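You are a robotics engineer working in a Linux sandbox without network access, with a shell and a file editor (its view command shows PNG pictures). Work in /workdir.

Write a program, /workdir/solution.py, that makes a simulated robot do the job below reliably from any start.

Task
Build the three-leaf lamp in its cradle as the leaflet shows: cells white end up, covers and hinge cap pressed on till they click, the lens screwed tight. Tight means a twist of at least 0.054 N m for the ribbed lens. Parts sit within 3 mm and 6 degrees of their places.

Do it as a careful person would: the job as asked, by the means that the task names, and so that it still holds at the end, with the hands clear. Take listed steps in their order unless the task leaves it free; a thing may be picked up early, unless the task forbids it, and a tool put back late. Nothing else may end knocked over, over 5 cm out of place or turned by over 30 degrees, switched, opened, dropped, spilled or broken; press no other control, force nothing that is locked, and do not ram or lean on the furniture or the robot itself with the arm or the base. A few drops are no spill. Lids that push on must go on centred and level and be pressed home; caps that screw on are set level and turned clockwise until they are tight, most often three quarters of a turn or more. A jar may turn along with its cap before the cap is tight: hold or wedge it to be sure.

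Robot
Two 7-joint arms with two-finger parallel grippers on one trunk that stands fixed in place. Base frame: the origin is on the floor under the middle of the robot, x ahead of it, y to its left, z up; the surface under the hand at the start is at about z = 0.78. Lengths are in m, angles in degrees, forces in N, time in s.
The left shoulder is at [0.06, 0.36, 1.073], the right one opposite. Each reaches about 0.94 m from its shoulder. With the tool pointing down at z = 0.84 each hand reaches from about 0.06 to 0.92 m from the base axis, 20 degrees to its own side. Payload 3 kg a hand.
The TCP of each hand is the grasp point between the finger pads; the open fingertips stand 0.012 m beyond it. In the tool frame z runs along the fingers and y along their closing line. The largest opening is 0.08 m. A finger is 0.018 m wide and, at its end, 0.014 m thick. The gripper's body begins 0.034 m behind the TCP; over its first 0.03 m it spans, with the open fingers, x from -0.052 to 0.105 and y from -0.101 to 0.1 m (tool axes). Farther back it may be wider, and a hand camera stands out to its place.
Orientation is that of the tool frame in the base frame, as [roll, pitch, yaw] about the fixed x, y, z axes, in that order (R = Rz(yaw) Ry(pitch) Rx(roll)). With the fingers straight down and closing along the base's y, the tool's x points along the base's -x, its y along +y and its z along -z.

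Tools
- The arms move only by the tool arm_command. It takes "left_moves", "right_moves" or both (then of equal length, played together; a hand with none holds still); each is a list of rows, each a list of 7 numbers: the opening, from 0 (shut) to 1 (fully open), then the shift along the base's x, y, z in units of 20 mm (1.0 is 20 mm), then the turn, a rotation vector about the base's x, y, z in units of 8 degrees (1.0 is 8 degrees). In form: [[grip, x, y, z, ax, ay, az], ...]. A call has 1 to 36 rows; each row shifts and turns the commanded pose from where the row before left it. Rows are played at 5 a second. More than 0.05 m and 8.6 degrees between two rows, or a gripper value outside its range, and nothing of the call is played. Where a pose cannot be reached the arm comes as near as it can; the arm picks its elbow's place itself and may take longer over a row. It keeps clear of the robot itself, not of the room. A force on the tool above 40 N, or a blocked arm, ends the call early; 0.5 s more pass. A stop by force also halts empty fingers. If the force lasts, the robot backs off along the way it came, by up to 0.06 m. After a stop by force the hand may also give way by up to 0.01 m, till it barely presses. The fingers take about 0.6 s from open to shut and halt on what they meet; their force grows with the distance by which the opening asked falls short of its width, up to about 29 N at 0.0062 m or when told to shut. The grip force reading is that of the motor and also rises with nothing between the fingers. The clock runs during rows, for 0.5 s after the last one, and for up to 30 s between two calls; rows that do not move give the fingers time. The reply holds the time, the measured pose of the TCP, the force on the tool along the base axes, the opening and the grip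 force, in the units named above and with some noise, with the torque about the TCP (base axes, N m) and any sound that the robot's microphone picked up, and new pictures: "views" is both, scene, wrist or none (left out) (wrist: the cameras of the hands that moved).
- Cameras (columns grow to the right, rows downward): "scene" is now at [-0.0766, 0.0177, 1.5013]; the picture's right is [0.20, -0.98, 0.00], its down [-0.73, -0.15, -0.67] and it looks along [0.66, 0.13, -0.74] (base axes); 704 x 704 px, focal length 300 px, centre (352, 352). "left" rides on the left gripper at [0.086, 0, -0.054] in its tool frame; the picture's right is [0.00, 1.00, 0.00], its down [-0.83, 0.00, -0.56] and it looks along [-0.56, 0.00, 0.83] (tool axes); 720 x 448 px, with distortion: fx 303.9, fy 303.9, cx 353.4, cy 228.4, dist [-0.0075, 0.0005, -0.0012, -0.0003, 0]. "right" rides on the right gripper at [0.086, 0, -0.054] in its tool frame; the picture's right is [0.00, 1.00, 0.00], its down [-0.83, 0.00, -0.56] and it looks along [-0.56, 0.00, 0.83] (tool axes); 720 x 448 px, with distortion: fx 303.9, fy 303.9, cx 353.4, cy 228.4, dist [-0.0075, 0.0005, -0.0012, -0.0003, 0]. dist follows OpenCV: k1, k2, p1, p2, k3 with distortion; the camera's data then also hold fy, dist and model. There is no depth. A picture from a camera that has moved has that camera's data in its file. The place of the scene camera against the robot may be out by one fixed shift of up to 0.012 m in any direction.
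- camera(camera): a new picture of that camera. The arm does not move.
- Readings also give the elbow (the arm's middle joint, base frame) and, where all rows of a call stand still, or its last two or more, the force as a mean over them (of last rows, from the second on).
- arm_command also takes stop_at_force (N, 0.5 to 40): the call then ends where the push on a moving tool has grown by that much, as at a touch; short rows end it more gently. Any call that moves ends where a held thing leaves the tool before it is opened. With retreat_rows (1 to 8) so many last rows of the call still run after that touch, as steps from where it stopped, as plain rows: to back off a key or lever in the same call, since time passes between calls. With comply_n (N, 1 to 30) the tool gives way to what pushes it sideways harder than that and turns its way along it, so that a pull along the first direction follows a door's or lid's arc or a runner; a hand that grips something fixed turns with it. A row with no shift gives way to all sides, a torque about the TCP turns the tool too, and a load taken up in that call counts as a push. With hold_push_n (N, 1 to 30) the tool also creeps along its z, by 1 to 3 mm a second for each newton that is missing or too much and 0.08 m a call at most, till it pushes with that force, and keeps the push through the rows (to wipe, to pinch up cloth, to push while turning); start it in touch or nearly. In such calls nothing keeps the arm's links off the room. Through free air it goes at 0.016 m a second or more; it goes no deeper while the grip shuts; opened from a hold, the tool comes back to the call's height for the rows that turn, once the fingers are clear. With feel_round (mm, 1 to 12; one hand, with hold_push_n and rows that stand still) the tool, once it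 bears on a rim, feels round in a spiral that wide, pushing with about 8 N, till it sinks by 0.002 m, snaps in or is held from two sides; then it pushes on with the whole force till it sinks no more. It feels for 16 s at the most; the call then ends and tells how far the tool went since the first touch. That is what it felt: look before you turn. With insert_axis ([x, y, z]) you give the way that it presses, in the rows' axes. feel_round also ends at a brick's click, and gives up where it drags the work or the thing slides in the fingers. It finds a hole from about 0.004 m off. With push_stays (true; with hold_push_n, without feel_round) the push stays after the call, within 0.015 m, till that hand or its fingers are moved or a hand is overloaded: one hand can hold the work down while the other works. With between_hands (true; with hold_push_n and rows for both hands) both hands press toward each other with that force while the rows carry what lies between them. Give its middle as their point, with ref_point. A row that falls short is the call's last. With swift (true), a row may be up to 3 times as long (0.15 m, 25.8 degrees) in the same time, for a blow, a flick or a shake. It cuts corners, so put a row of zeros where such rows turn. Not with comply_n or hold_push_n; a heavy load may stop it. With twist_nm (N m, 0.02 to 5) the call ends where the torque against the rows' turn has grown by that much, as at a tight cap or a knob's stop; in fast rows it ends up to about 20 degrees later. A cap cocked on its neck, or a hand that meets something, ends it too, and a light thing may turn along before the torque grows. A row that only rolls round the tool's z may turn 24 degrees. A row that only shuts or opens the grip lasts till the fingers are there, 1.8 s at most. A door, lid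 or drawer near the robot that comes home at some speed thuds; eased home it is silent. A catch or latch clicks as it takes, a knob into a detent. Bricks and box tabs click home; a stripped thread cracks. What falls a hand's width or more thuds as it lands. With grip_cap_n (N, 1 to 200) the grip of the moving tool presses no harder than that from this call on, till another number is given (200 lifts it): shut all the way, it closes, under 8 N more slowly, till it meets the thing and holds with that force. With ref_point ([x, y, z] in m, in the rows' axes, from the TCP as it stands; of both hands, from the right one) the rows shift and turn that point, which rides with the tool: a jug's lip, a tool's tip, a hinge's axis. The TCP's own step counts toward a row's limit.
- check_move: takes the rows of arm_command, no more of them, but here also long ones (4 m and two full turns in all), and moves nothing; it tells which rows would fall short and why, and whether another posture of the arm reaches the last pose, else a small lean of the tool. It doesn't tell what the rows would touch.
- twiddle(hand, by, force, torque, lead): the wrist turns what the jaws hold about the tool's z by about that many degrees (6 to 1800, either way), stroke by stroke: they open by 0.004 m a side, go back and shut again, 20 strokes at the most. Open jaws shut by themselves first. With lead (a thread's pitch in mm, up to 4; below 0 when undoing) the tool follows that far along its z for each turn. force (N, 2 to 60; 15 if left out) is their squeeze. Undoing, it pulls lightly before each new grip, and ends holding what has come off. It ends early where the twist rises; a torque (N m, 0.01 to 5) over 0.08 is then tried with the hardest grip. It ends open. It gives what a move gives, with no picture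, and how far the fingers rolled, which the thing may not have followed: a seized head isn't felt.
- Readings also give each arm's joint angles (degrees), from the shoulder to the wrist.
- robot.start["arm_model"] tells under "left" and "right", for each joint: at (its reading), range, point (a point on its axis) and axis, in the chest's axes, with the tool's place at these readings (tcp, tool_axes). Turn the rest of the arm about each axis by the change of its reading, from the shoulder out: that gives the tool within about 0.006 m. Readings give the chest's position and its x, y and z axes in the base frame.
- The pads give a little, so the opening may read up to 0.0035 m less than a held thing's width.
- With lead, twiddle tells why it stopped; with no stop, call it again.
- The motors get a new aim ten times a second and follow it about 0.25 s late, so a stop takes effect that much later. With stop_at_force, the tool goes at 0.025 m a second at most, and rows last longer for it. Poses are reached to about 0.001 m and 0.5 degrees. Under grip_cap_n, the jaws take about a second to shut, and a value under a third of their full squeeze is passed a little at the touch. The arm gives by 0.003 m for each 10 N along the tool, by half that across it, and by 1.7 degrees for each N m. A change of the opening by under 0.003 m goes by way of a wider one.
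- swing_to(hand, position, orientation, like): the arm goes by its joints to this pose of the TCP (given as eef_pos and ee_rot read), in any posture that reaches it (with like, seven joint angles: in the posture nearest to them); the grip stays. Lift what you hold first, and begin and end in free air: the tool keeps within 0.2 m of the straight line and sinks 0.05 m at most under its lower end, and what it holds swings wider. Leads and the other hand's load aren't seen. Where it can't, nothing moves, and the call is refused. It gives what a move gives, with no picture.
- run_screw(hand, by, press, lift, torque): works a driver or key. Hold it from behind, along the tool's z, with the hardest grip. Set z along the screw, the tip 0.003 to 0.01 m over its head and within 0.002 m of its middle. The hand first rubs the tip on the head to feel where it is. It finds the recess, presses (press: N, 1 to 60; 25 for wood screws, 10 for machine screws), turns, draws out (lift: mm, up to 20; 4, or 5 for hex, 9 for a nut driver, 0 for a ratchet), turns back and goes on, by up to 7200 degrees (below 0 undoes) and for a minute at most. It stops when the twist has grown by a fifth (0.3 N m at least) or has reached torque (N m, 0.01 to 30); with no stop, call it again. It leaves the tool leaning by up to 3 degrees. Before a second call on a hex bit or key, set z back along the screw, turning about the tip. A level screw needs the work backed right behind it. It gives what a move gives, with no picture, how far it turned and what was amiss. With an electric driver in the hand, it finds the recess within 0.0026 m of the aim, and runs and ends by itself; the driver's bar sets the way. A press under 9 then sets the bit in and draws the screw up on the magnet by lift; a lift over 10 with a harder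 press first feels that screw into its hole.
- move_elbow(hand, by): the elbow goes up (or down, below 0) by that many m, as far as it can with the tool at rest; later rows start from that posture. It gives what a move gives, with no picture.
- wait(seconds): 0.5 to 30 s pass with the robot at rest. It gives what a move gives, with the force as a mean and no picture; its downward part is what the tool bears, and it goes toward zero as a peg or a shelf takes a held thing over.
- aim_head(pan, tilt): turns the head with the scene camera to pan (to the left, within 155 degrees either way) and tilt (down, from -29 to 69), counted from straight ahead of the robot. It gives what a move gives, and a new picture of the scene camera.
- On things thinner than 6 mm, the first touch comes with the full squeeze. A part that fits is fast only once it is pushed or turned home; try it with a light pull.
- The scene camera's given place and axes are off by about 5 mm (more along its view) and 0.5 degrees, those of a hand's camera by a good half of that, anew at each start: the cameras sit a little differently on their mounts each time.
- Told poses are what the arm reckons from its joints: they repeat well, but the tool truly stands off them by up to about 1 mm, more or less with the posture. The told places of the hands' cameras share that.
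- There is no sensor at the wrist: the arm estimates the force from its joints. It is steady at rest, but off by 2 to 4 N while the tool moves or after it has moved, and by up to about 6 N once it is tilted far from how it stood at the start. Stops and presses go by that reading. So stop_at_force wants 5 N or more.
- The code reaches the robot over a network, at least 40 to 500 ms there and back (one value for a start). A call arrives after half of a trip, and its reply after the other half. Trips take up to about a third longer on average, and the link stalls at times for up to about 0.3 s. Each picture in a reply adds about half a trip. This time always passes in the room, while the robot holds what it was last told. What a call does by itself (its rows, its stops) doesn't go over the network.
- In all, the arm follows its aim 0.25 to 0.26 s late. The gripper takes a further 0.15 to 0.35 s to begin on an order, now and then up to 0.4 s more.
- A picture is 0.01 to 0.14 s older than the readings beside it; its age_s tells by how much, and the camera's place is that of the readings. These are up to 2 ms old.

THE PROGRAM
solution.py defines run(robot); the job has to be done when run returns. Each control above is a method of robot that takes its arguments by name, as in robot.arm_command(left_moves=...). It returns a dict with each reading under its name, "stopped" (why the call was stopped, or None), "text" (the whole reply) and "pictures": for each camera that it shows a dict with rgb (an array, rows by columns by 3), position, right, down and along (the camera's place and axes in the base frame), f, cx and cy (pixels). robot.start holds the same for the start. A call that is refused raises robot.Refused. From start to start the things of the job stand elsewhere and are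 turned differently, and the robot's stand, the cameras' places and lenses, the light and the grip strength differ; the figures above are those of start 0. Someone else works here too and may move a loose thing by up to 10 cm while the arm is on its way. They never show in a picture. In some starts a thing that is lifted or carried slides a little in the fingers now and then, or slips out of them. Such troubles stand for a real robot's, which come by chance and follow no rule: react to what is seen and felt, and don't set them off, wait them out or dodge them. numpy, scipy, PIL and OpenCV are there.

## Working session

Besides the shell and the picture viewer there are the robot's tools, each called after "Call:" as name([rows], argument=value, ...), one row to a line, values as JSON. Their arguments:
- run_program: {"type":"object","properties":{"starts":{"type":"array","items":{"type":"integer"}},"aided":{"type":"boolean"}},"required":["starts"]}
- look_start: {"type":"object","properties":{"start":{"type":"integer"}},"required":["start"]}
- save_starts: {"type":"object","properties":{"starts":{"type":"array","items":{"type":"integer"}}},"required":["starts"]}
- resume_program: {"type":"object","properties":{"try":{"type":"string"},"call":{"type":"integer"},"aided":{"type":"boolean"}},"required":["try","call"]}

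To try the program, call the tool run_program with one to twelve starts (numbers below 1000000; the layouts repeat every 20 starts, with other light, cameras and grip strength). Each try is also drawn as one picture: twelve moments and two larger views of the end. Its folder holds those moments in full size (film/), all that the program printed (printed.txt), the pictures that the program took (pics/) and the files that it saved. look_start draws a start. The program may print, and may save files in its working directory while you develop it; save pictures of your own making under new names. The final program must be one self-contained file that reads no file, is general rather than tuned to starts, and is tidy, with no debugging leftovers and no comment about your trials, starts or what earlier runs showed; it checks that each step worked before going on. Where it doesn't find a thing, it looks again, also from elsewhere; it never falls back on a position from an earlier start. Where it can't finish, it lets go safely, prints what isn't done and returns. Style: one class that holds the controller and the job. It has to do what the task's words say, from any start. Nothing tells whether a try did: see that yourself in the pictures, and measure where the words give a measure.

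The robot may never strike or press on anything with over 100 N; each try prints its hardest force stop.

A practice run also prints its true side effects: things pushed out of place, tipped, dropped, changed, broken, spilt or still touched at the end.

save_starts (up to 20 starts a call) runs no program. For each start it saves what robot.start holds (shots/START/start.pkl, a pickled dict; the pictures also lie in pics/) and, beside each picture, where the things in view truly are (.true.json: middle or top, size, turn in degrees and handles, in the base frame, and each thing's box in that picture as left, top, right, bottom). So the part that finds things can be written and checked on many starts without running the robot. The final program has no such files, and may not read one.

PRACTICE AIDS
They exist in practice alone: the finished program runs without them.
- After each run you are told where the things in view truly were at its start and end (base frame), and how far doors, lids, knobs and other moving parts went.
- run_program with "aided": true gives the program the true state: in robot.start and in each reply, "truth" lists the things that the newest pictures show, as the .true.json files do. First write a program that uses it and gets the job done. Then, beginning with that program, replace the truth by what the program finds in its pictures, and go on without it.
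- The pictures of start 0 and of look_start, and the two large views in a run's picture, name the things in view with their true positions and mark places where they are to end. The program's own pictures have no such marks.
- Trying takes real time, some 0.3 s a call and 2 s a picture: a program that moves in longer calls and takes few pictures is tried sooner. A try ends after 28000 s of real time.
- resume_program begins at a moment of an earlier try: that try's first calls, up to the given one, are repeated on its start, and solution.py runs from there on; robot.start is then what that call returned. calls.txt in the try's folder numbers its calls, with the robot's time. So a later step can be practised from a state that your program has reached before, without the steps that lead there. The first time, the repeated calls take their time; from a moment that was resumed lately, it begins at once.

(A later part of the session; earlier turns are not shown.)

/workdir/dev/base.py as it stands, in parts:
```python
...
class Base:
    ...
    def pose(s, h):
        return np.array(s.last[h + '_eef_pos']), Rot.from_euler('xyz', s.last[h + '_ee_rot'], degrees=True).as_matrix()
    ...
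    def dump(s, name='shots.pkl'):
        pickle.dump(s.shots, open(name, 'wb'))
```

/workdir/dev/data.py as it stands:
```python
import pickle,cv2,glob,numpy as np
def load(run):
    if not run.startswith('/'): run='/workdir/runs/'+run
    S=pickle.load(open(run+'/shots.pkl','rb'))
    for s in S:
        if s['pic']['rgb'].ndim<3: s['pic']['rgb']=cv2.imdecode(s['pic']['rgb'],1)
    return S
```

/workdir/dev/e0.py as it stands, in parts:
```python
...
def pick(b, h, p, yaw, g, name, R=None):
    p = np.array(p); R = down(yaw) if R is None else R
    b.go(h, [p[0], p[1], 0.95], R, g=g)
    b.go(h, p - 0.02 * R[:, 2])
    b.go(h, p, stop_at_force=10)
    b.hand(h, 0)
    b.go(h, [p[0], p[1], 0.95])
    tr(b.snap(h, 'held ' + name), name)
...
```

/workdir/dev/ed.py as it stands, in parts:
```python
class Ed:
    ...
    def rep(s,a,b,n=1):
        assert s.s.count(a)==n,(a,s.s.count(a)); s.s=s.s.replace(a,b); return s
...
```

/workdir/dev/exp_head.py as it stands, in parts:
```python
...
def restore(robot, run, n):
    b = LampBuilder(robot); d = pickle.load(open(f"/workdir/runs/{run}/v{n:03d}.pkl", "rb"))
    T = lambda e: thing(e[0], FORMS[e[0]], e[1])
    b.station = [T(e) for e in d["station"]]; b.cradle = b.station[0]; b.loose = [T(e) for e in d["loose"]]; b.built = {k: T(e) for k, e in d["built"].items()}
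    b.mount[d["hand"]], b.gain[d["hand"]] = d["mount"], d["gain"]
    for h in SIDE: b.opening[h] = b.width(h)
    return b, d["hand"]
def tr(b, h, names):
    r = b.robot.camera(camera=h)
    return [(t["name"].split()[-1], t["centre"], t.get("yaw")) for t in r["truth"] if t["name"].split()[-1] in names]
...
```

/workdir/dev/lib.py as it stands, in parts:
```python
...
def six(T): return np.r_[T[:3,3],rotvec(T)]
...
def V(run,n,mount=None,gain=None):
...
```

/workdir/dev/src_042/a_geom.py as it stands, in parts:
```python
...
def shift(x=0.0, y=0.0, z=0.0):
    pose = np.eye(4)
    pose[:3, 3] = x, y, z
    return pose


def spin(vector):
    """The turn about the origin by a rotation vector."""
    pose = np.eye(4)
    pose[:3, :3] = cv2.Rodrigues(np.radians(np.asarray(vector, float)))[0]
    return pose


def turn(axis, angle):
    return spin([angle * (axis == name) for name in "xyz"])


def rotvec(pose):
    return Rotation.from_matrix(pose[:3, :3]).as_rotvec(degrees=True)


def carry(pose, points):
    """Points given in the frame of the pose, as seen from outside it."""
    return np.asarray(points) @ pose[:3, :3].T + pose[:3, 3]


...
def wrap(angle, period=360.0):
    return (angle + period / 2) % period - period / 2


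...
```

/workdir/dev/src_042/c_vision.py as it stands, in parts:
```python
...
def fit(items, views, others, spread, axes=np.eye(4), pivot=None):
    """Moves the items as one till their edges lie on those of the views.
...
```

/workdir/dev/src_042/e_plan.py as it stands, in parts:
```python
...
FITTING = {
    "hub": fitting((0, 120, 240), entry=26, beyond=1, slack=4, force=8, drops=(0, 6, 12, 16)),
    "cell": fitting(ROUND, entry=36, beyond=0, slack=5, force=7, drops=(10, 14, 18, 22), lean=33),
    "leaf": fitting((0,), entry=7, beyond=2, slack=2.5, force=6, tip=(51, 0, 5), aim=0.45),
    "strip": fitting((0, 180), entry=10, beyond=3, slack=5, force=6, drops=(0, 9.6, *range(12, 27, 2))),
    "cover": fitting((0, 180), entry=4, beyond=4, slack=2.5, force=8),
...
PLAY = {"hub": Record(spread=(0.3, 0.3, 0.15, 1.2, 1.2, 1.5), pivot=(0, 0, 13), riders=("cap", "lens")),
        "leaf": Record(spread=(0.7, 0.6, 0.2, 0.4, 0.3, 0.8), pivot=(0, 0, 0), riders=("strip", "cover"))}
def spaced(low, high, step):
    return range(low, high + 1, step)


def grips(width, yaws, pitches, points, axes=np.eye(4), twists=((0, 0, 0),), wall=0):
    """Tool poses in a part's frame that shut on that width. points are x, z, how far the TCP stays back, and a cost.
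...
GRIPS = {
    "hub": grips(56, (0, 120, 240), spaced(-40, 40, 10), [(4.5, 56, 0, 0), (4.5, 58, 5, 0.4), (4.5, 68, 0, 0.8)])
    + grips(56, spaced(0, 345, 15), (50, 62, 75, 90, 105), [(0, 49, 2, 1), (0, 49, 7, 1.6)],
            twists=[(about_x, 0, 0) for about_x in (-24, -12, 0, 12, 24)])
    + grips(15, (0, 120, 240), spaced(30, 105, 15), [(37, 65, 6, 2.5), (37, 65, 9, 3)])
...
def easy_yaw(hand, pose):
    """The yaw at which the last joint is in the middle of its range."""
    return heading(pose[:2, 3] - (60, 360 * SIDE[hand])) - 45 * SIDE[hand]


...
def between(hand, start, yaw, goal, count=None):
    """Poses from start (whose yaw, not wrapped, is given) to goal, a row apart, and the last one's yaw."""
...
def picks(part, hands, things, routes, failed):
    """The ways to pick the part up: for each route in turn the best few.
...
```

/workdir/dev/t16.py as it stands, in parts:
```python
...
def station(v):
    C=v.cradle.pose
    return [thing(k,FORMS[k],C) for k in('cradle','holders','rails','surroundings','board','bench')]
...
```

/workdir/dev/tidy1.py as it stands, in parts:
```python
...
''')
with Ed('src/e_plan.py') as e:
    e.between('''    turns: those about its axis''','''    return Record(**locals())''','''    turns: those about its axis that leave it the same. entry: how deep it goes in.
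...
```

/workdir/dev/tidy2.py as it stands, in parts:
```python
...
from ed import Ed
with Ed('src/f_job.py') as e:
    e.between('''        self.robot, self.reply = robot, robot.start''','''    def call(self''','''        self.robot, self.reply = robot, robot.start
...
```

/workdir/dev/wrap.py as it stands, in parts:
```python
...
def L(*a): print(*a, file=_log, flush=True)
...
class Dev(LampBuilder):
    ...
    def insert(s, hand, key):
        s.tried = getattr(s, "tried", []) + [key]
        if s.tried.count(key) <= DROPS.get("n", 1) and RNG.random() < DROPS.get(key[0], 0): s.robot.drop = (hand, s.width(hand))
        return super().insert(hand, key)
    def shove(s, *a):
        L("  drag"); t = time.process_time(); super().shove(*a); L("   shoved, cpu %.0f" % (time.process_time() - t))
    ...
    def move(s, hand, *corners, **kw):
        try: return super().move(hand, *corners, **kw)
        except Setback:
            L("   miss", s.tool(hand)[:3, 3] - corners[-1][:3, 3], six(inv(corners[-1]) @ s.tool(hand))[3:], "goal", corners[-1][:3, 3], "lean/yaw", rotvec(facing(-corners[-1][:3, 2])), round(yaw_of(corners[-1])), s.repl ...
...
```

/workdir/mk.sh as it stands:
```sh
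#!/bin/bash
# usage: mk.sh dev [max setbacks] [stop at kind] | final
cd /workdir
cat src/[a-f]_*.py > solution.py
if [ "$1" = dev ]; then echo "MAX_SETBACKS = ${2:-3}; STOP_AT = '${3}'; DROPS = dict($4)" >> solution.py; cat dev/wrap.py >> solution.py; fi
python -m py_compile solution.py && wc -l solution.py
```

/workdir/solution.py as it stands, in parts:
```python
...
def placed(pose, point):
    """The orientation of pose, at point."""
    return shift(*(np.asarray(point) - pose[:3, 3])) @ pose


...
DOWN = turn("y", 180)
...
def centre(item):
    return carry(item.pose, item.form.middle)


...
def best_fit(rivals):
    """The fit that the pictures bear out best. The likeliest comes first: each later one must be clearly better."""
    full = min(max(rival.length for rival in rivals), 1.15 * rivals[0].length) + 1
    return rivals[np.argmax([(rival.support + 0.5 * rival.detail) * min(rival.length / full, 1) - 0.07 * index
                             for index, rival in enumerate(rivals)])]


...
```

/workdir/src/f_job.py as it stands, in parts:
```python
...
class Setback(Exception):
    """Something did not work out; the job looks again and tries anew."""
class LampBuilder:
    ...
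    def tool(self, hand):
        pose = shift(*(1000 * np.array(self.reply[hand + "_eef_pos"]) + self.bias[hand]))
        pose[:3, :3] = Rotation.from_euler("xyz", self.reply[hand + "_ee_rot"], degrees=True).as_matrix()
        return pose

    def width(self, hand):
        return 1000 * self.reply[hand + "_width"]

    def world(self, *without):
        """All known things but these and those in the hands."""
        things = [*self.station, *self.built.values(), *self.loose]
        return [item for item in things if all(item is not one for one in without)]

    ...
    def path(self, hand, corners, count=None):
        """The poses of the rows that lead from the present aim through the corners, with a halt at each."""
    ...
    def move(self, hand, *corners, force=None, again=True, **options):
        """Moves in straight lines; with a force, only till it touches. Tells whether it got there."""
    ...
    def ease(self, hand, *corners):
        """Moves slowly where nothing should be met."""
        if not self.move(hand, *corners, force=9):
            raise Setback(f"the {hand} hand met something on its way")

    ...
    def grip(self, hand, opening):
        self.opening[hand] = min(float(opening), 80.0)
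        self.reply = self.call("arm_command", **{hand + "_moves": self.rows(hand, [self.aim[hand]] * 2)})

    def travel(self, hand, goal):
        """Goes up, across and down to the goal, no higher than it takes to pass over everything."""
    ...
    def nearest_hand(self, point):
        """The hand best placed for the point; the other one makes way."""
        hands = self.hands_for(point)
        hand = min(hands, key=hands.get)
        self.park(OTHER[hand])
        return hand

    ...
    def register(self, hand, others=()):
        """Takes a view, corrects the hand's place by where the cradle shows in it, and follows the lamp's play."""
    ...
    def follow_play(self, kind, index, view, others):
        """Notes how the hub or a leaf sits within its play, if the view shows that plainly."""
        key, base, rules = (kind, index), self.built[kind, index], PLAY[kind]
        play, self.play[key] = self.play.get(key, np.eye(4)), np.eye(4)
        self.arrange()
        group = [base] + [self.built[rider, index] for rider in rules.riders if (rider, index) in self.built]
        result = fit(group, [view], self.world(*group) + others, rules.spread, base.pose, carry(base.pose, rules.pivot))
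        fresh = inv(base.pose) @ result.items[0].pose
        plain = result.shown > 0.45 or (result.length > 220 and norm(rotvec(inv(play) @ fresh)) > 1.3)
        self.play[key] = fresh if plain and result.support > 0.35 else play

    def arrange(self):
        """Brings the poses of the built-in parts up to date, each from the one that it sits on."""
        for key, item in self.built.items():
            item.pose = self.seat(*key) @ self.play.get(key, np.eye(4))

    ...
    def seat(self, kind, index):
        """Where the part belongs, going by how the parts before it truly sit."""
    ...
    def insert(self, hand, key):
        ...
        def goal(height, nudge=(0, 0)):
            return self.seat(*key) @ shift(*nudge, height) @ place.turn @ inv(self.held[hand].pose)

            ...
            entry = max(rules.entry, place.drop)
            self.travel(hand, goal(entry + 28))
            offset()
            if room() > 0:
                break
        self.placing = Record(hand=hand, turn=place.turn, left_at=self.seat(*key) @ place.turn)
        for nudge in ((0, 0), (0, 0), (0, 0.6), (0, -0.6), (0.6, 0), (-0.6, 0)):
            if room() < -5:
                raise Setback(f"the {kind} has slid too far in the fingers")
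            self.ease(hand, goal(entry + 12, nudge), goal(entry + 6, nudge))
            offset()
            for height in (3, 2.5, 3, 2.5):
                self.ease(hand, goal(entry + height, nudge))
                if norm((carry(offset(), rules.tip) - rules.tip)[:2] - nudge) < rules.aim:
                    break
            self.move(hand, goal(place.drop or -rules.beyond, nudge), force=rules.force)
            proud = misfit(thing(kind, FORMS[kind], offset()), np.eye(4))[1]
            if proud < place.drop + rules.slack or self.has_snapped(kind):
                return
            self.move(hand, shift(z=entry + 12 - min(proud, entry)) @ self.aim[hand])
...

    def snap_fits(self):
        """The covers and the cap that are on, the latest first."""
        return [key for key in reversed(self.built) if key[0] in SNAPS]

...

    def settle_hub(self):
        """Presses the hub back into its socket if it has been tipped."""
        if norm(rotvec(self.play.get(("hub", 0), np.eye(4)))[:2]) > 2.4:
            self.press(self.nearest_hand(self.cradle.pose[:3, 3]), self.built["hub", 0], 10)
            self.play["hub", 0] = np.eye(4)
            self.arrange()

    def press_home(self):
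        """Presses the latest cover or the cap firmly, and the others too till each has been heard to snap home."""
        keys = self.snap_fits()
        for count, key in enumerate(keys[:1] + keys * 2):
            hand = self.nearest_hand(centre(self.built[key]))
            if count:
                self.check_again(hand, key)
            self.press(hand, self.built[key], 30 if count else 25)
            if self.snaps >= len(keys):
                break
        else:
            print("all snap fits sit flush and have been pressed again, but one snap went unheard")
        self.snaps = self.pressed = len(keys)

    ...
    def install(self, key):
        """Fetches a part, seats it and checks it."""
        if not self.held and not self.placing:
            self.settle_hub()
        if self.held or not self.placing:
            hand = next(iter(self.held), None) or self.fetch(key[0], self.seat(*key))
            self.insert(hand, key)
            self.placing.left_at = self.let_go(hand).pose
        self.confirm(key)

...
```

```bash
cd /workdir/dev; cat > t82.py <<'E'
from lib import *
rows=[]
for r in sorted(glob.glob('/workdir/runs/04[12]_*')):
    run=os.path.basename(r)
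    for n in range(44,80):
        try: d=pickle.load(open(f'{r}/v{n:03d}.pkl','rb'))
        except: break
        b=d['built']
        if ('cell',2) not in b or ('leaf',2) in b or 'register' not in d['caller']: continue
        h=[t for t in d['truth'] if 'hub' in t['name']]
        if not h or h[0]['tilt']>0: continue
        v=V(run,n); cradle=v.station[0]; hub=v.built['hub',0]
        old=hub.pose; nominal=cradle.pose@shift(z=8.6)
        for k,it in v.built.items():
            if k[0] in('hub','cell'): it.pose=nominal@inv(old)@it.pose
        others=[i for i in v.world if i is not cradle]+v.held
        res=fit([cradle],[v],others,(0.5,0.5,0.5,0.005,0.005,0.005))
        if res.support>0.3: v.eye=shift(*(v.tool[:3,3]-carry(res.motion,v.tool[:3,3])))@v.eye
        res=fit([hub],[v],[i for i in v.world if i is not hub]+v.held,PLAY['hub'].spread,hub.pose,carry(hub.pose,(0,0,13)))
        if res.length==0: continue
        play=inv(hub.pose)@res.items[0].pose; k=sum(key[0]=='leaf' for key in b)
        arm=turn('z',120*k); pin=carry(inv(arm)@play@arm,(34.1,0,68.5))-(34.1,0,68.5)
        rows.append((run,n,k,len(v.held),res.shown,res.length,res.support,*rotvec(play),*pin))
pickle.dump(rows,open('t82.pkl','wb'))
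for r in rows: print('%s v%d leaf%d held%d shown %.2f len %4.0f sup %.2f rot %5.1f %5.1f %5.1f pin %5.2f %5.2f %5.2f'%r)
E
python t82.py > t82.txt; wc -l t82.txt; grep -c held0 t82.txt; grep "start89\|start77\|start91\|start83" t82.txt | cut -c5-
```

```text
326 t82.txt
51
start77 v57 leaf0 held1 shown 0.74 len  988 sup 0.81 rot   0.7   0.2  -0.2 pin  0.00 -0.92 -0.08
start77 v58 leaf0 held1 shown 0.63 len 1035 sup 0.78 rot   0.8   0.3  -0.0 pin  0.07 -0.96  0.11
start77 v59 leaf0 held1 shown 0.58 len 1002 sup 0.75 rot   0.6   0.1  -0.1 pin -0.07 -0.75  0.28
start77 v60 leaf0 held1 shown 0.57 len 1095 sup 0.73 rot   0.5   0.2  -0.1 pin  0.09 -0.68  0.34
start77 v61 leaf0 held0 shown 0.75 len  869 sup 0.78 rot   0.6  -0.1  -0.1 pin -0.19 -0.61  0.18
start77 v65 leaf1 held1 shown 0.04 len   51 sup 0.38 rot   0.3  -0.1  -0.3 pin -0.19  0.07  0.11
start77 v66 leaf1 held1 shown 0.29 len  341 sup 0.60 rot   0.7  -0.0  -0.1 pin -0.57  0.35  0.37
start77 v67 leaf1 held1 shown 0.32 len  325 sup 0.68 rot   1.0   0.2  -0.4 pin -0.90  0.13  0.59
start77 v68 leaf1 held1 shown 0.29 len  205 sup 0.63 rot   0.7   0.0  -0.0 pin -0.56  0.34  0.34
start77 v69 leaf1 held0 shown 0.71 len  798 sup 0.50 rot   1.0   0.0  -0.0 pin -0.96  0.45  0.54
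start77 v74 leaf2 held1 shown 0.16 len  193 sup 0.46 rot   0.3  -0.1  -0.3 pin  0.40 -0.04 -0.27
start77 v75 leaf2 held1 shown 0.19 len  238 sup 0.54 rot  -0.2   0.1   0.0 pin -0.19  0.05  0.11
start77 v76 leaf2 held1 shown 0.22 len  263 sup 0.55 rot  -0.1   0.1  -0.4 pin -0.04 -0.28  0.04
start77 v77 leaf2 held1 shown 0.20 len  251 sup 0.49 rot   0.3  -0.1  -0.2 pin  0.34 -0.04 -0.21
start77 v78 leaf2 held1 shown 0.20 len  248 sup 0.58 rot  -0.1   0.0  -0.6 pin -0.06 -0.45  0.06
start77 v79 leaf2 held1 shown 0.41 len  517 sup 0.60 rot   1.3  -0.4  -0.0 pin  1.35  0.27 -0.77
start83 v52 leaf0 held1 shown 0.73 len  893 sup 0.87 rot   0.4  -0.2  -0.6 pin -0.35 -0.64  0.25
start83 v53 leaf0 held1 shown 0.60 len  925 sup 0.82 rot   0.4  -0.3  -0.6 pin -0.44 -0.76  0.32
start83 v54 leaf0 held1 shown 0.57 len  930 sup 0.83 rot   0.4  -0.1  -0.6 pin -0.32 -0.54  0.28
start83 v55 leaf0 held1 shown 0.55 len  982 sup 0.83 rot   0.4  -0.2  -0.1 pin -0.53 -0.27  0.32
start83 v56 leaf0 held0 shown 0.76 len  758 sup 0.82 rot   0.2  -0.5  -0.4 pin -0.61 -0.45  0.36
start83 v60 leaf1 held1 shown 0.03 len   32 sup 0.42 rot   0.2  -0.4  -0.4 pin  0.06  0.19 -0.03
start83 v61 leaf1 held1 shown 0.28 len  311 sup 0.65 rot   0.3  -0.4   0.1 pin -0.02  0.54  0.04
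start83 v62 leaf1 held1 shown 0.24 len  217 sup 0.75 rot   0.8   0.0  -0.2 pin -0.56  0.25  0.41
start83 v63 leaf1 held1 shown 0.24 len  219 sup 0.72 rot   0.9  -0.0   0.1 pin -0.62  0.53  0.46
start83 v64 leaf1 held1 shown 0.32 len  217 sup 0.63 rot   1.2   0.5  -0.3 pin -1.31  0.19  0.78
start83 v65 leaf1 held0 shown 0.71 len  843 sup 0.48 rot   0.6  -0.1  -0.2 pin -0.42  0.37  0.24
start83 v69 leaf2 held1 shown 0.69 len  853 sup 0.86 rot   0.2  -0.4  -0.4 pin  0.39 -0.57 -0.09
start83 v70 leaf2 held1 shown 0.57 len  894 sup 0.81 rot  -0.1  -0.6  -0.2 pin  0.12 -0.67  0.22
start83 v71 leaf2 held1 shown 0.56 len  922 sup 0.81 rot  -0.1  -0.4  -0.3 pin  0.02 -0.54  0.31
start83 v72 leaf2 held1 shown 0.55 len  990 sup 0.85 rot  -0.6   0.2   0.1 pin -0.95 -0.20  0.75
start83 v73 leaf2 held0 shown 0.77 len  768 sup 0.80 rot  -0.9   0.0   0.1 pin -0.95 -0.44  0.62
start89 v49 leaf0 held1 shown 0.78 len 1217 sup 0.75 rot   0.3  -0.3  -0.3 pin -0.41 -0.56  0.37
start89 v50 leaf0 held1 shown 0.64 len 1200 sup 0.69 rot   0.1   0.1  -0.2 pin -0.13 -0.24  0.31
start89 v51 leaf0 held1 shown 0.64 len 1143 sup 0.72 rot   0.2  -0.1  -0.3 pin -0.27 -0.31  0.45
start89 v52 leaf0 held1 shown 0.58 len 1128 sup 0.79 rot   0.1  -0.1   0.4 pin -0.29  0.08  0.48
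start89 v53 leaf0 held0 shown 0.77 len  783 sup 0.80 rot   0.5  -0.8   0.2 pin -0.94 -0.45  0.50
start89 v57 leaf1 held1 shown 0.09 len   93 sup 0.58 rot  -0.0   0.0  -0.2 pin  0.02 -0.19 -0.01
start91 v48 leaf0 held1 shown 0.72 len  900 sup 0.85 rot   0.5   0.0   0.6 pin -0.14 -0.11  0.03
start91 v49 leaf0 held1 shown 0.60 len  948 sup 0.79 rot   0.7  -0.0   0.8 pin -0.19 -0.24 -0.02
start91 v50 leaf0 held1 shown 0.55 len  902 sup 0.81 rot   0.8   0.0   0.8 pin -0.23 -0.32  0.00
start91 v51 leaf0 held1 shown 0.56 len  929 sup 0.77 rot   0.5   0.0   0.6 pin -0.22 -0.11  0.00
start91 v52 leaf0 held1 shown 0.57 len  932 sup 0.77 rot   0.5   0.0   0.6 pin -0.22 -0.09 -0.03
start91 v53 leaf0 held1 shown 0.54 len  908 sup 0.77 rot   0.7   0.0   0.8 pin -0.22 -0.27 -0.04
start91 v54 leaf0 held1 shown 0.55 len  976 sup 0.81 rot   0.5  -0.3   0.3 pin -0.67 -0.31  0.34
start91 v55 leaf0 held0 shown 0.77 len  771 sup 0.82 rot   0.3  -0.7   0.2 pin -0.84 -0.27  0.39
start91 v65 leaf1 held1 shown 0.22 len  223 sup 0.72 rot   0.6  -0.3   0.3 pin -0.28  0.71  0.22
start91 v66 leaf1 held1 shown 0.23 len  206 sup 0.74 rot   0.9  -0.0   0.5 pin -0.67  0.76  0.46
start91 v67 leaf1 held1 shown 0.23 len  205 sup 0.76 rot   0.9  -0.1   0.2 pin -0.66  0.69  0.45
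start91 v68 leaf1 held1 shown 0.29 len  200 sup 0.67 rot   0.9  -0.1   0.1 pin -0.77  0.61  0.47
start91 v69 leaf1 held0 shown 0.71 len  823 sup 0.49 rot   1.0  -0.1   0.1 pin -0.73  0.62  0.43
start91 v73 leaf2 held1 shown 0.69 len  861 sup 0.86 rot   0.6  -0.5  -0.0 pin  0.71 -0.11 -0.23
start91 v74 leaf2 held1 shown 0.54 len  894 sup 0.76 rot   0.3  -0.5   0.2 pin  0.48 -0.09  0.07
start91 v75 leaf2 held1 shown 0.54 len  909 sup 0.76 rot   0.3  -0.5   0.1 pin  0.36 -0.23  0.06
start91 v76 leaf2 held1 shown 0.52 len  980 sup 0.80 rot   0.0  -0.5   0.2 pin  0.14 -0.33  0.23
start91 v77 leaf2 held0 shown 0.73 len  742 sup 0.79 rot  -0.3  -0.2  -0.0 pin -0.21 -0.37  0.23
```

```bash
cd /workdir/dev; cat > t83.py <<'E'
from lib import *
rows=pickle.load(open('t82.pkl','rb'))
from collections import defaultdict
S=defaultdict(list)
for run,n,k,held,shown,length,sup,*rest in rows:
    if length<190: continue
    d=pickle.load(open(f'/workdir/runs/{run}/v{n:03d}.pkl','rb'))
    cr=d['station'][0][1]; T=inv(cr)@d['tool']
    top=carry(spin(rest[:3]),(0,0,58))-(0,0,58)
    loc=top@T[:3,:3]
    blind=(T[:2,0]@T[:2,3])>0
    S[run,d['hand'],'blind' if blind else 'over',held].append((loc[0],loc[1],rest[2]))
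for key in sorted(S,key=lambda k:(k[2],k[3],k[0])):
    a=np.array(S[key]); print(key,len(a),a.mean(0),a.std(0))
E
python t83.py | awk '{print}' | cut -c1-120
```

```text
('041_start77', 'left', 'blind', 0) 1 [-0.93 -0.49 -0.02] [0. 0. 0.]
('041_start78', 'left', 'blind', 0) 1 [-1.34 -0.51  0.08] [0. 0. 0.]
('041_start79', 'left', 'blind', 0) 1 [-1.02 -0.1  -0.04] [0. 0. 0.]
('041_start80', 'left', 'blind', 0) 1 [-0.87 -0.25  0.08] [0. 0. 0.]
('041_start81', 'left', 'blind', 0) 1 [-0.78 -0.5  -0.11] [0. 0. 0.]
('041_start82', 'left', 'blind', 0) 1 [-0.97 -0.46  0.03] [0. 0. 0.]
('041_start83', 'left', 'blind', 0) 1 [-0.5  -0.42 -0.16] [0. 0. 0.]
('041_start84', 'left', 'blind', 0) 1 [-1.34 -0.62  0.22] [0. 0. 0.]
('041_start85', 'left', 'blind', 0) 1 [-0.87 -0.38  0.01] [0. 0. 0.]
('041_start86', 'left', 'blind', 0) 2 [-0.58 -0.31  0.28] [0.43 0.05 0.07]
('042_start86', 'left', 'blind', 0) 2 [-0.52 -0.17 -0.63] [0.23 0.13 0.09]
('042_start87', 'left', 'blind', 0) 1 [-0.39 -0.47  0.09] [0. 0. 0.]
('042_start88', 'left', 'blind', 0) 1 [-1.05 -0.38 -0.32] [0. 0. 0.]
('042_start90', 'left', 'blind', 0) 1 [-0.58 -0.22 -0.18] [0. 0. 0.]
('042_start91', 'left', 'blind', 0) 1 [-0.83 -0.58  0.05] [0. 0. 0.]
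('042_start92', 'left', 'blind', 0) 2 [-0.42  0.03  0.48] [0.33 0.31 0.1 ]
('042_start93', 'left', 'blind', 0) 1 [-1.2  -0.12  0.31] [0. 0. 0.]
('041_start77', 'left', 'blind', 1) 9 [-0.07 -0.15 -0.23] [0.65 0.17 0.2 ]
('041_start78', 'left', 'blind', 1) 3 [-1.26 -0.37  0.03] [0.42 0.13 0.09]
('041_start79', 'left', 'blind', 1) 6 [-0.69 -0.29 -0.05] [0.39 0.12 0.1 ]
('041_start80', 'left', 'blind', 1) 4 [-0.73 -0.23 -0.21] [0.19 0.07 0.12]
('041_start81', 'left', 'blind', 1) 4 [-0.74 -0.36 -0.15] [0.13 0.02 0.01]
('041_start82', 'left', 'blind', 1) 6 [-0.77 -0.31  0.41] [0.12 0.03 0.2 ]
('041_start83', 'left', 'blind', 1) 4 [-0.7  -0.38 -0.08] [0.44 0.11 0.18]
('041_start84', 'left', 'blind', 1) 3 [-0.78 -0.43  0.28] [0.23 0.04 0.06]
('041_start85', 'left', 'blind', 1) 3 [-0.73 -0.41  0.51] [0.28 0.09 0.27]
('041_start86', 'left', 'blind', 1) 7 [-0.25 -0.39  0.33] [0.75 0.09 0.13]
('042_start86', 'left', 'blind', 1) 12 [-0.43 -0.27 -0.63] [0.54 0.18 0.2 ]
('042_start87', 'left', 'blind', 1) 5 [-0.63 -0.22  0.07] [0.2  0.03 0.09]
('042_start88', 'left', 'blind', 1) 6 [-0.77 -0.37 -0.14] [0.19 0.13 0.14]
('042_start90', 'left', 'blind', 1) 3 [-0.64 -0.23  0.08] [0.28 0.01 0.08]
('042_start91', 'left', 'blind', 1) 4 [-0.66 -0.49  0.27] [0.18 0.02 0.15]
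('042_start92', 'left', 'blind', 1) 11 [-0.65 -0.06  0.45] [0.27 0.25 0.16]
('042_start93', 'left', 'blind', 1) 3 [-0.88 -0.09  0.39] [0.17 0.03 0.01]
('041_start77', 'left', 'over', 0) 1 [ 0.15 -0.57 -0.08] [0. 0. 0.]
('041_start78', 'left', 'over', 0) 2 [ 0.24 -0.24 -0.2 ] [0.15 0.27 0.04]
('041_start79', 'left', 'over', 0) 2 [ 0.32  0.35 -0.39] [0.2 0.3 0.1]
('041_start80', 'left', 'over', 0) 2 [-0.37 -0.14 -0.26] [0.05 0.29 0.11]
('041_start81', 'left', 'over', 0) 2 [ 0.6  -0.24 -0.16] [0.18 0.13 0.24]
('041_start82', 'left', 'over', 0) 2 [ 0.26 -0.43  0.23] [0.04 0.58 0.36]
('041_start83', 'left', 'over', 0) 2 [ 0.69 -0.33 -0.14] [0.16 0.12 0.22]
('041_start84', 'left', 'over', 0) 2 [ 0.21 -0.14  0.07] [0.1  0.58 0.  ]
('041_start85', 'left', 'over', 0) 2 [ 0.2  -0.34  0.25] [0.15 0.32 0.35]
('041_start86', 'left', 'over', 0) 1 [ 0.6  -0.62  0.54] [0. 0. 0.]
('042_start86', 'left', 'over', 0) 1 [ 0.38 -0.15 -0.93] [0. 0. 0.]
('042_start87', 'left', 'over', 0) 2 [ 0.02 -0.25  0.01] [0.35 0.27 0.16]
('042_start88', 'left', 'over', 0) 2 [ 0.45 -0.24 -0.13] [0.24 0.22 0.07]
('042_start89', 'left', 'over', 0) 1 [ 0.81 -0.52  0.16] [0. 0. 0.]
('042_start90', 'left', 'over', 0) 2 [ 0.33 -0.02  0.05] [0.11 0.13 0.05]
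('042_start91', 'left', 'over', 0) 2 [ 0.43 -0.32  0.09] [0.26 0.01 0.11]
('042_start92', 'left', 'over', 0) 1 [0.64 0.22 0.13] [0. 0. 0.]
('042_start93', 'left', 'over', 0) 2 [ 0.36 -0.36  0.13] [0.4  0.41 0.22]
('041_start77', 'left', 'over', 1) 4 [-0.19 -0.68 -0.1 ] [0.06 0.11 0.07]
('041_start78', 'left', 'over', 1) 5 [-0.23  0.07 -0.24] [0.45 0.5  0.17]
('041_start79', 'left', 'over', 1) 12 [-0.09  0.   -0.28] [0.26 0.6  0.12]
('041_start80', 'left', 'over', 1) 10 [-0.24  0.07 -0.21] [0.21 0.12 0.13]
('041_start81', 'left', 'over', 1) 14 [-0.42 -0.32 -0.28] [0.31 0.24 0.27]
('041_start82', 'left', 'over', 1) 14 [-0.32 -0.42  0.33] [0.28 0.47 0.4 ]
('041_start83', 'left', 'over', 1) 8 [ 0.1  -0.37 -0.32] [0.31 0.11 0.24]
('041_start84', 'left', 'over', 1) 8 [-0.25 -0.26 -0.1 ] [0.26 0.46 0.25]
('041_start85', 'left', 'over', 1) 5 [-0.04 -0.59  0.66] [0.16 0.38 0.33]
('041_start86', 'left', 'over', 1) 7 [ 0.07 -0.74  0.19] [0.13 0.07 0.3 ]
('042_start86', 'left', 'over', 1) 4 [-0.   -0.34 -0.99] [0.33 0.18 0.09]
('042_start87', 'left', 'over', 1) 9 [-0.33 -0.56  0.29] [0.27 0.37 0.24]
('042_start88', 'left', 'over', 1) 13 [-0.22 -0.31 -0.12] [0.32 0.19 0.13]
('042_start89', 'left', 'over', 1) 4 [ 0.1  -0.18 -0.09] [0.12 0.07 0.3 ]
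('042_start90', 'left', 'over', 1) 13 [-0.1   0.18 -0.07] [0.25 0.18 0.18]
('042_start91', 'left', 'over', 1) 11 [-0.17 -0.48  0.46] [0.28 0.2  0.3 ]
('042_start92', 'left', 'over', 1) 7 [-0.2   0.06  0.44] [0.23 0.15 0.11]
('042_start93', 'left', 'over', 1) 11 [-0.13  0.    0.2 ] [0.23 0.61 0.19]
```

```bash
cd /workdir/dev; cat > t84.py <<'E'
from lib import *
rows=pickle.load(open('t82.pkl','rb'))
from collections import defaultdict
R=defaultdict(list)
for run,n,k,held,shown,length,sup,*rest in rows:
    if held==0: R[run].append(n)
out=[]
for run,ns in R.items():
    if len(ns)<3: continue
    vs=[V(run,n) for n in ns]; cradle=vs[0].station[0]
    last=vs[-1]; hub=last.built['hub',0]; old=hub.pose; nominal=cradle.pose@shift(z=8.6)
    for k,it in last.built.items():
        if k[0] in('hub','cell'): it.pose=nominal@inv(old)@it.pose
    line=''
    for v in vs:
        others=[i for i in last.world if i is not last.station[0]]
        res=fit([cradle],[v],others,(0.7,0.7,0.7,0.5,0.5,0.5),v.tool,v.eye[:3,3])
        m=inv(v.tool)@res.motion@v.tool
        line+=' %s'%rotvec(m)
        r2=fit([cradle],[v],others,(0.5,0.5,0.5,0.005,0.005,0.005))
        v.eye=shift(*(v.tool[:3,3]-carry(r2.motion,v.tool[:3,3])))@v.eye
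    res=fit([hub],vs,[i for i in last.world if i is not hub],(1,1,1,0.01,0.01,1.5),hub.pose,carry(hub.pose,(0,0,13)))
    p=six(inv(hub.pose)@res.items[0].pose); out.append(p)
    print(run[4:],p[[0,1,2,5]],line)
print(np.mean(out,0),np.std(out,0))
E
python t84.py
```

```text
start78 [-0.08 -0.49 -0.36 -0.2 ]  [ 0.03  0.03 -0.01] [-0.02  0.18  0.09] [-0.    0.08  0.05]
start79 [ 0.26 -0.36 -0.74 -0.03]  [-0.04 -0.02 -0.05] [-0.    0.08  0.05] [-0.07  0.11  0.13]
start80 [ 0.06 -0.45 -0.08 -0.23]  [-0.03 -0.05 -0.11] [0.05 0.11 0.  ] [-0.   -0.12  0.06]
start81 [-0.18 -0.24 -0.21 -0.3 ]  [-0.01  0.08  0.03] [-0.05  0.09 -0.01] [ 0.02  0.21 -0.01]
start82 [-0.27 -0.59  0.21  0.01]  [ 0.12  0.05 -0.06] [-0.01  0.   -0.05] [-0.1   0.24  0.06]
start83 [-0.5  -0.28  0.01 -0.31]  [ 0.06  0.04 -0.15] [-0.05  0.02 -0.03] [ 0.02  0.16 -0.1 ]
start84 [-0.07 -0.53 -0.66  0.08]  [ 0.05 -0.06 -0.08] [0.06 0.02 0.01] [-0.17  0.04 -0.08]
start85 [-0.24 -0.58  0.01  0.21]  [0.03 0.02 0.04] [-0.04  0.02  0.  ] [-0.09  0.05  0.39]
start86 [-0.52 -0.51  0.16  0.48]  [-0.01  0.05 -0.04] [-0.02  0.09 -0.01] [-0.01  0.08  0.  ]
start86 [-0.31 -0.23  0.12 -0.87]  [-0.11  0.01 -0.05] [-0.15  0.03 -0.08] [ 0.05  0.01 -0.05]
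start87 [-0.21 -0.48 -0.01 -0.15]  [-0.02  0.08 -0.05] [-0.06  0.07 -0.11] [-0.09 -0.36  0.19]
start88 [-0.04 -0.13 -0.3  -0.23]  [ 0.04  0.13 -0.02] [-0.04  0.02 -0.01] [-0.09 -0.06  0.11]
start90 [ 0.03 -0.11 -0.39  0.12]  [ 0.05  0.03 -0.  ] [ 0.07  0.11 -0.  ] [-0.06  0.08  0.07]
start91 [-0.44 -0.45 -0.21 -0.02]  [ 0.04  0.13 -0.15] [-0.11  0.05 -0.02] [-0.08  0.08  0.37]
start92 [ 0.37 -0.22  0.1   0.23]  [ 0.06  0.04 -0.05] [ 0.09  0.11 -0.04] [-0.07  0.15  0.1 ]
start93 [ 0.3  -0.3  -0.52 -0.1 ]  [ 0.08  0.08 -0.13] [0.01 0.13 0.02] [0.   0.04 0.05]
[-0.11 -0.37 -0.18  0.   -0.   -0.08] [0.26 0.15 0.28 0.   0.   0.29]
```

```bash
cd /workdir; cat dev/ed.py; cat dev/exp_head.py; sed -n '216,230p' runs/042_start89/calls.txt | cut -c1-150
```

```text
class Ed:
    def __init__(s,p): s.p='/workdir/'+p; s.s=open(s.p).read()
    def rep(s,a,b,n=1):
        assert s.s.count(a)==n,(a,s.s.count(a)); s.s=s.s.replace(a,b); return s
    def between(s,a,b,new):
        i=s.s.index(a); s.s=s.s[:i]+new+s.s[s.s.index(b,i):]; return s
    def __enter__(s): return s
    def __exit__(s,t,*a):
        if not t: open(s.p,'w').write(s.s)

import pickle
np.set_printoptions(precision=2, suppress=True, linewidth=200)
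def restore(robot, run, n):
    b = LampBuilder(robot); d = pickle.load(open(f"/workdir/runs/{run}/v{n:03d}.pkl", "rb"))
    T = lambda e: thing(e[0], FORMS[e[0]], e[1])
    b.station = [T(e) for e in d["station"]]; b.cradle = b.station[0]; b.loose = [T(e) for e in d["loose"]]; b.built = {k: T(e) for k, e in d["built"].items()}
    b.mount[d["hand"]], b.gain[d["hand"]] = d["mount"], d["gain"]
    for h in SIDE: b.opening[h] = b.width(h)
    return b, d["hand"]
def tr(b, h, names):
    r = b.robot.camera(camera=h)
    return [(t["name"].split()[-1], t["centre"], t.get("yaw")) for t in r["truth"] if t["name"].split()[-1] in names]
def cradle_yaw(b, h):
    b.move(h, shift(z=60) @ b.aim[h]); v = b.look_from(h, b.cradle.pose @ shift(-30, -100, 300) @ DOWN)
    r = fit([b.cradle, b.station[1], b.station[2]], [v], list(b.built.values()), (3, 3, 0.3, 0.01, 0.01, 2))
    m = inv(b.cradle.pose) @ r.items[0].pose; print("cradle moved", m[:3, 3], rotvec(m), r.support)
216 341.6 s camera
217 343.0 s arm_command
218 344.4 s arm_command
219 346.1 s arm_command
220 347.3 s arm_command
221 347.7 s check_move
222 351.0 s arm_command
223 351.2 s camera
224 352.7 s arm_command
225 355.1 s arm_command
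226 356.4 s arm_command
227 357.6 s arm_command
228 361.8 s arm_command
229 362.0 s camera
230 363.8 s arm_command
```

```bash
cd /workdir/dev; cat > e1.py <<'E'
from ed import Ed
with Ed('src/e_plan.py') as e:
    e.rep('''    "hub": grips(56, (0, 120, 240), spaced(-40, 40, 10), [(4.5, 56, 0, 0), (4.5, 58, 5, 0.4), (4.5, 68, 0, 0.8)])
''','''    "hub": grips(56, (0, 120, 240), spaced(-40, 40, 10), [(4.5, 56, 0, 0), (4.5, 58, 5, 0.4), (4.5, 68, 0, 0.8)])
    + grips(56, (0, 120, 240), [0], [(6.5, 68, 0, 2)])
''')
with Ed('src/f_job.py') as e:
    e.between('''        result = fit(group, [view], self.world(*group) + others, rules.spread''','''    def arrange(self)''','''        others, pivot = self.world(*group) + others, carry(base.pose, rules.pivot)
        result = fit(group, [view], others, rules.spread, base.pose, pivot)
        if result.shown > 0.45 and norm(rotvec(result.motion)) > 1.5:
            result = best_fit([result, fit(group, [view], others, 3 * np.array(rules.spread), base.pose, pivot)])
        fresh = inv(base.pose) @ result.items[0].pose
        plain = result.shown > 0.45 or (result.length > 220 and norm(rotvec(inv(play) @ fresh)) > 2)
        self.play[key] = fresh if plain and result.support > 0.35 else play

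''')
    e.rep('''                raise Setback(f"the {kind} has slid too far in the fingers")
''','''                raise Setback(f"the {kind} has slid too far in the fingers")
            if kind == "leaf":
                self.watch_hinge(hand, goal(entry + 12))
''')
    e.rep('''    def snap_fits(self):''','''    def hub_leans(self, limit):
        """Whether the hub leans in its socket by more than that; till all cells are in, it does so by their weight."""
        return ("cell", 2) in self.built and norm(rotvec(self.play["hub", 0])[:2]) > limit

    def look_at_hub(self, hand, tool):
        """Follows the hub's play from close above, with the hand turned like that tool pose."""
        top = carry(self.built["hub", 0].pose, (0, 0, 75))
        x, y, z = top - tool[:3, :3] @ (45, 0, 65)
        self.travel(hand, placed(tool, (x, y, max(z, top[2] + 60))))
        self.register(hand)

    def watch_hinge(self, hand, tool):
        """Makes sure of the hub before a leaf goes in from that tool pose; a leaf that misses its fork tips it."""
        if self.held[hand].pose[0, 0] < 0:
            self.look_at_hub(hand, tool)
            self.travel(hand, tool)
        if self.hub_leans(3):
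            raise Setback("the hub leans in its socket")

    def settle_hub(self):
        """Takes hold of a hub that leans, by its cap if that is on, and sets it straight."""
        hub = self.built["hub", 0]
        hand, top = self.nearest_hand(centre(hub)), self.built.get(("cap", 0), hub)
        self.opening[hand] = 80.0
        self.look_at_hub(hand, turn("z", easy_yaw(hand, hub.pose)) @ DOWN)
        plan = next(picks(top, {hand: 0}, self.world(top, hub), [("none", lambda *_: Record(cost=0))], []), None)
        if plan and self.hub_leans(1.8):
            pose, self.opening[hand] = plan.pick.pose, plan.pick.opening
            self.travel(hand, pose @ shift(z=-45))
            self.ease(hand, pose)
            self.grip(hand, 0)
            self.move(hand, self.seat("hub", 0) @ inv(hub.pose) @ pose, force=15)
            self.grip(hand, plan.pick.opening)
            self.move(hand, self.aim[hand] @ shift(z=-45))
            self.look_at_hub(hand, self.aim[hand])

    def snap_fits(self):''')
    e.between('''    def settle_hub(self):
        """Presses the hub back''','''    def press_home(self):''','')
    e.rep('''        if not self.held and not self.placing:
            self.settle_hub()''','''        if not self.held and not self.placing and self.hub_leans(1.8):
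            self.settle_hub()''')
E
python e1.py; cd ..; cat src/[a-f]_*.py dev/exp_head.py > solution.py; cat >> solution.py <<'E'
def run(robot):
    b, h = restore(robot, "042_start89", 86)
    b.play["hub", 0] = np.eye(4); b.arrange()
    _r = b.register
    def reg(hand, *a):
        v = _r(hand, *a); print("  reg", rotvec(b.play["hub", 0]), tr(b, hand, ["hub"])); return v
    b.register = reg
    _m = b.move
    def mv(hand, *c, **k):
        r = _m(hand, *c, **k)
        if k.get("force"): print("  move", k, r, b.tool(hand)[:3, 3], b.reply[hand + "_ft_force"], b.width(hand))
        return r
    b.move = mv
    b.settle_hub()
    print(tr(b, h, ["hub", "leaf", "cell"]))
    b.surveyed = True
    b.install(("leaf", 1))
    print(tr(b, h, ["hub", "leaf", "cell"]))
E
```

```text
(no output)
```

Call:
resume_program(try="042_start89", call=227, aided=true)

```text
start 89: the program ran to its end; ended at 421 s after 47 calls; force stops 0; side effects: none; picture: runs/043_start89/film.png
truly, at the start (base frame, m): orange hub middle [0.739, 0.21, 0.825], turned -70.0 degrees; purple cell middle [0.689, 0.285, 0.813], turned -35.0 degrees; grey leaf middle [0.587, 0.386, 0.794], turned 138.0 degrees; light strip middle [0.597, -0.205, 0.8], turned -90.0 degrees; purple cell middle [0.603, 0.2, 0.813], turned -90.0 degrees; grey leaf middle [0.761, 0.397, 0.792], turned 32.0 degrees; light strip middle [0.675, -0.205, 0.8], turned -90.0 degrees; purple cell middle [0.603, 0.155, 0.813], turned -90.0 degrees; grey leaf middle [0.8, 0.314, 0.794], turned -9.0 degrees; light strip middle [0.753, -0.205, 0.8], turned -90.0 degrees; opal cover middle [0.597, -0.322, 0.794], turned -90.0 degrees; opal cover middle [0.773, -0.448, 0.786], turned -137.0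 degrees; opal cover middle [0.696, -0.33, 0.794], turned -18.0 degrees; orange hinge cap middle [0.743, 0.096, 0.801], turned -90.0 degrees; ribbed lens middle [0.743, -0.092, 0.801], turned -90.0 degrees; lamp cradle middle [0.672, 0.0, 0.825], turned -90.0 degrees
truly, at the end (base frame, m): orange hub middle [0.647, 0.005, 0.833], turned 30.0 degrees; purple cell middle [0.658, 0.012, 0.857], turned -49.0 degrees; grey leaf middle [0.611, 0.068, 0.863], turned 120.0 degrees; light strip middle [0.597, -0.205, 0.8], turned -90.0 degrees; purple cell middle [0.636, -0.001, 0.857], turned -143.0 degrees; grey leaf middle [0.73, -0.001, 0.863], turned 0.0 degrees; light strip middle [0.675, -0.205, 0.8], turned -90.0 degrees; purple cell middle [0.658, -0.013, 0.857], turned -83.0 degrees; grey leaf middle [0.74, 0.315, 0.794], turned 90.0 degrees; light strip middle [0.753, -0.205, 0.8], turned -90.0 degrees; opal cover middle [0.597, -0.322, 0.794], turned -90.0 degrees; opal cover middle [0.773, -0.448, 0.786], turned -137.0 degrees; opal cover middle [0.696, -0.33, 0.794], turned -18.0 degrees; orange hinge cap middle [0.743, 0.096, 0.801], turned -90.0 degrees; ribbed lens middle [0.743, -0.092, 0.801], turned -90.0 degrees; lamp cradle middle [0.672, 0.0, 0.825], turned -90.0 degrees
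  reg [-4.14 -0.85 -4.79] [('hub', [0.648, 0.008, 0.833], 25.0)]
  move {'force': 9} True [655.     3.91 852.15] [0.2, 0.4, 1.5] 70.1
  move {'force': 15} True [655.3    0.61 851.75] [-0.3, 2.1, 0.5] 54.6
  reg [ 0.13  0.05 -0.09] [('hub', [0.647, 0.005, 0.833], 30.0)]
[('hub', [0.647, 0.005, 0.833], 30.0), ('cell', [0.658, 0.012, 0.857], -49.0), ('leaf', [0.587, 0.387, 0.794], 138.0), ('cell', [0.636, -0.001, 0.857], -143.0), ('leaf', [0.73, -0.001, 0.863], 0.0), ('cell', [0.658, -0.013, 0.857], -83.0), ('leaf', [0.74, 0.315, 0.794], 90.0)]
  move {'force': 8} True [581.07 391.91 800.65] [-0.8, 1.4, 0.9] 53.6
  reg [ 0.13  0.05 -0.09] [('hub', [0.647, 0.005, 0.833], 30.0)]
  reg [ 0.12 -0.04 -0.09] [('hub', [0.647, 0.005, 0.833], 30.0)]
  move {'force': 9} True [607.7   73.79 884.8 ] [-1.0, 0.9, 3.8] 39.1
  reg [ 0.12 -0.04 -0.09] [('hub', [0.647, 0.005, 0.833], 30.0)]
  move {'force': 9} True [608.22  73.92 881.79] [-0.8, 0.2, 3.7] 39.1
  reg [ 0.12 -0.04 -0.09] [('hub', [0.647, 0.005, 0.833], 30.0)]
  move {'force': 6} False [607.49  73.94 870.91] [-1.3, -0.5, 4.6] 39.1
  reg [ 0.12 -0.04 -0.09] [('hub', [0.647, 0.005, 0.833], 30.0)]
  reg [0.76 0.21 0.05] [('hub', [0.647, 0.005, 0.833], 30.0)]
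[('hub', [0.647, 0.005, 0.833], 30.0), ('cell', [0.658, 0.012, 0.857], -49.0), ('leaf', [0.611, 0.068, 0.863], 120.0), ('cell', [0.636, -0.001, 0.857], -143.0), ('leaf', [0.73, -0.001, 0.863], 0.0), ('cell', [0.658, -0.013, 0.857], -83.0), ('leaf', [0.74, 0.315, 0.794], 90.0)]
```

```bash
cd /workdir/dev; cat > e2.py <<'E'
from ed import Ed
with Ed('dev/wrap.py') as e:
    e.rep('''        return super().insert(hand, key)
''','''        if s.tried.count(key) == 1 and key[0] in DROPS.get("miss", "") and RNG.random() < DROPS.get("pmiss", 1):
            a, d = RNG.uniform(0, 6.283), RNG.uniform(*DROPS.get("size", (1.2, 2.5))); s.err = [key, shift(d * np.cos(a), d * np.sin(a)), int(RNG.integers(1, 3))]; L("  ERR", s.err[1][:2, 3], s.err[2])
        try: return super().insert(hand, key)
        finally: s.err = None
    err = None
    def seat(s, *key):
        return super().seat(*key) @ (s.err[1] if s.err and s.err[0] == key else np.eye(4))
    def settle_hub(s):
        L("  settle", rotvec(s.play["hub", 0])); super().settle_hub(); L("   settled", rotvec(s.play["hub", 0]), s.tr(s.built["hub", 0]))
    def look_at_hub(s, *a):
        super().look_at_hub(*a); L("   hub v%d" % s.shots, rotvec(s.play["hub", 0]), s.tr(s.built["hub", 0]))
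''')
    e.rep('''        try: return super().move(hand, *corners, **kw)
''','''        try:
            r = super().move(hand, *corners, **kw)
            if s.err and s.placing and kw.get("force") == FITTING[s.err[0][0]].force:
                s.err[2] -= 1
                if s.err[2] <= 0: s.err = None
            return r
''')
E
python e2.py; cd ..; ./mk.sh dev 8 '' 'miss="hub cell leaf strip cover cap lens"'
```

```text
2155 solution.py
```

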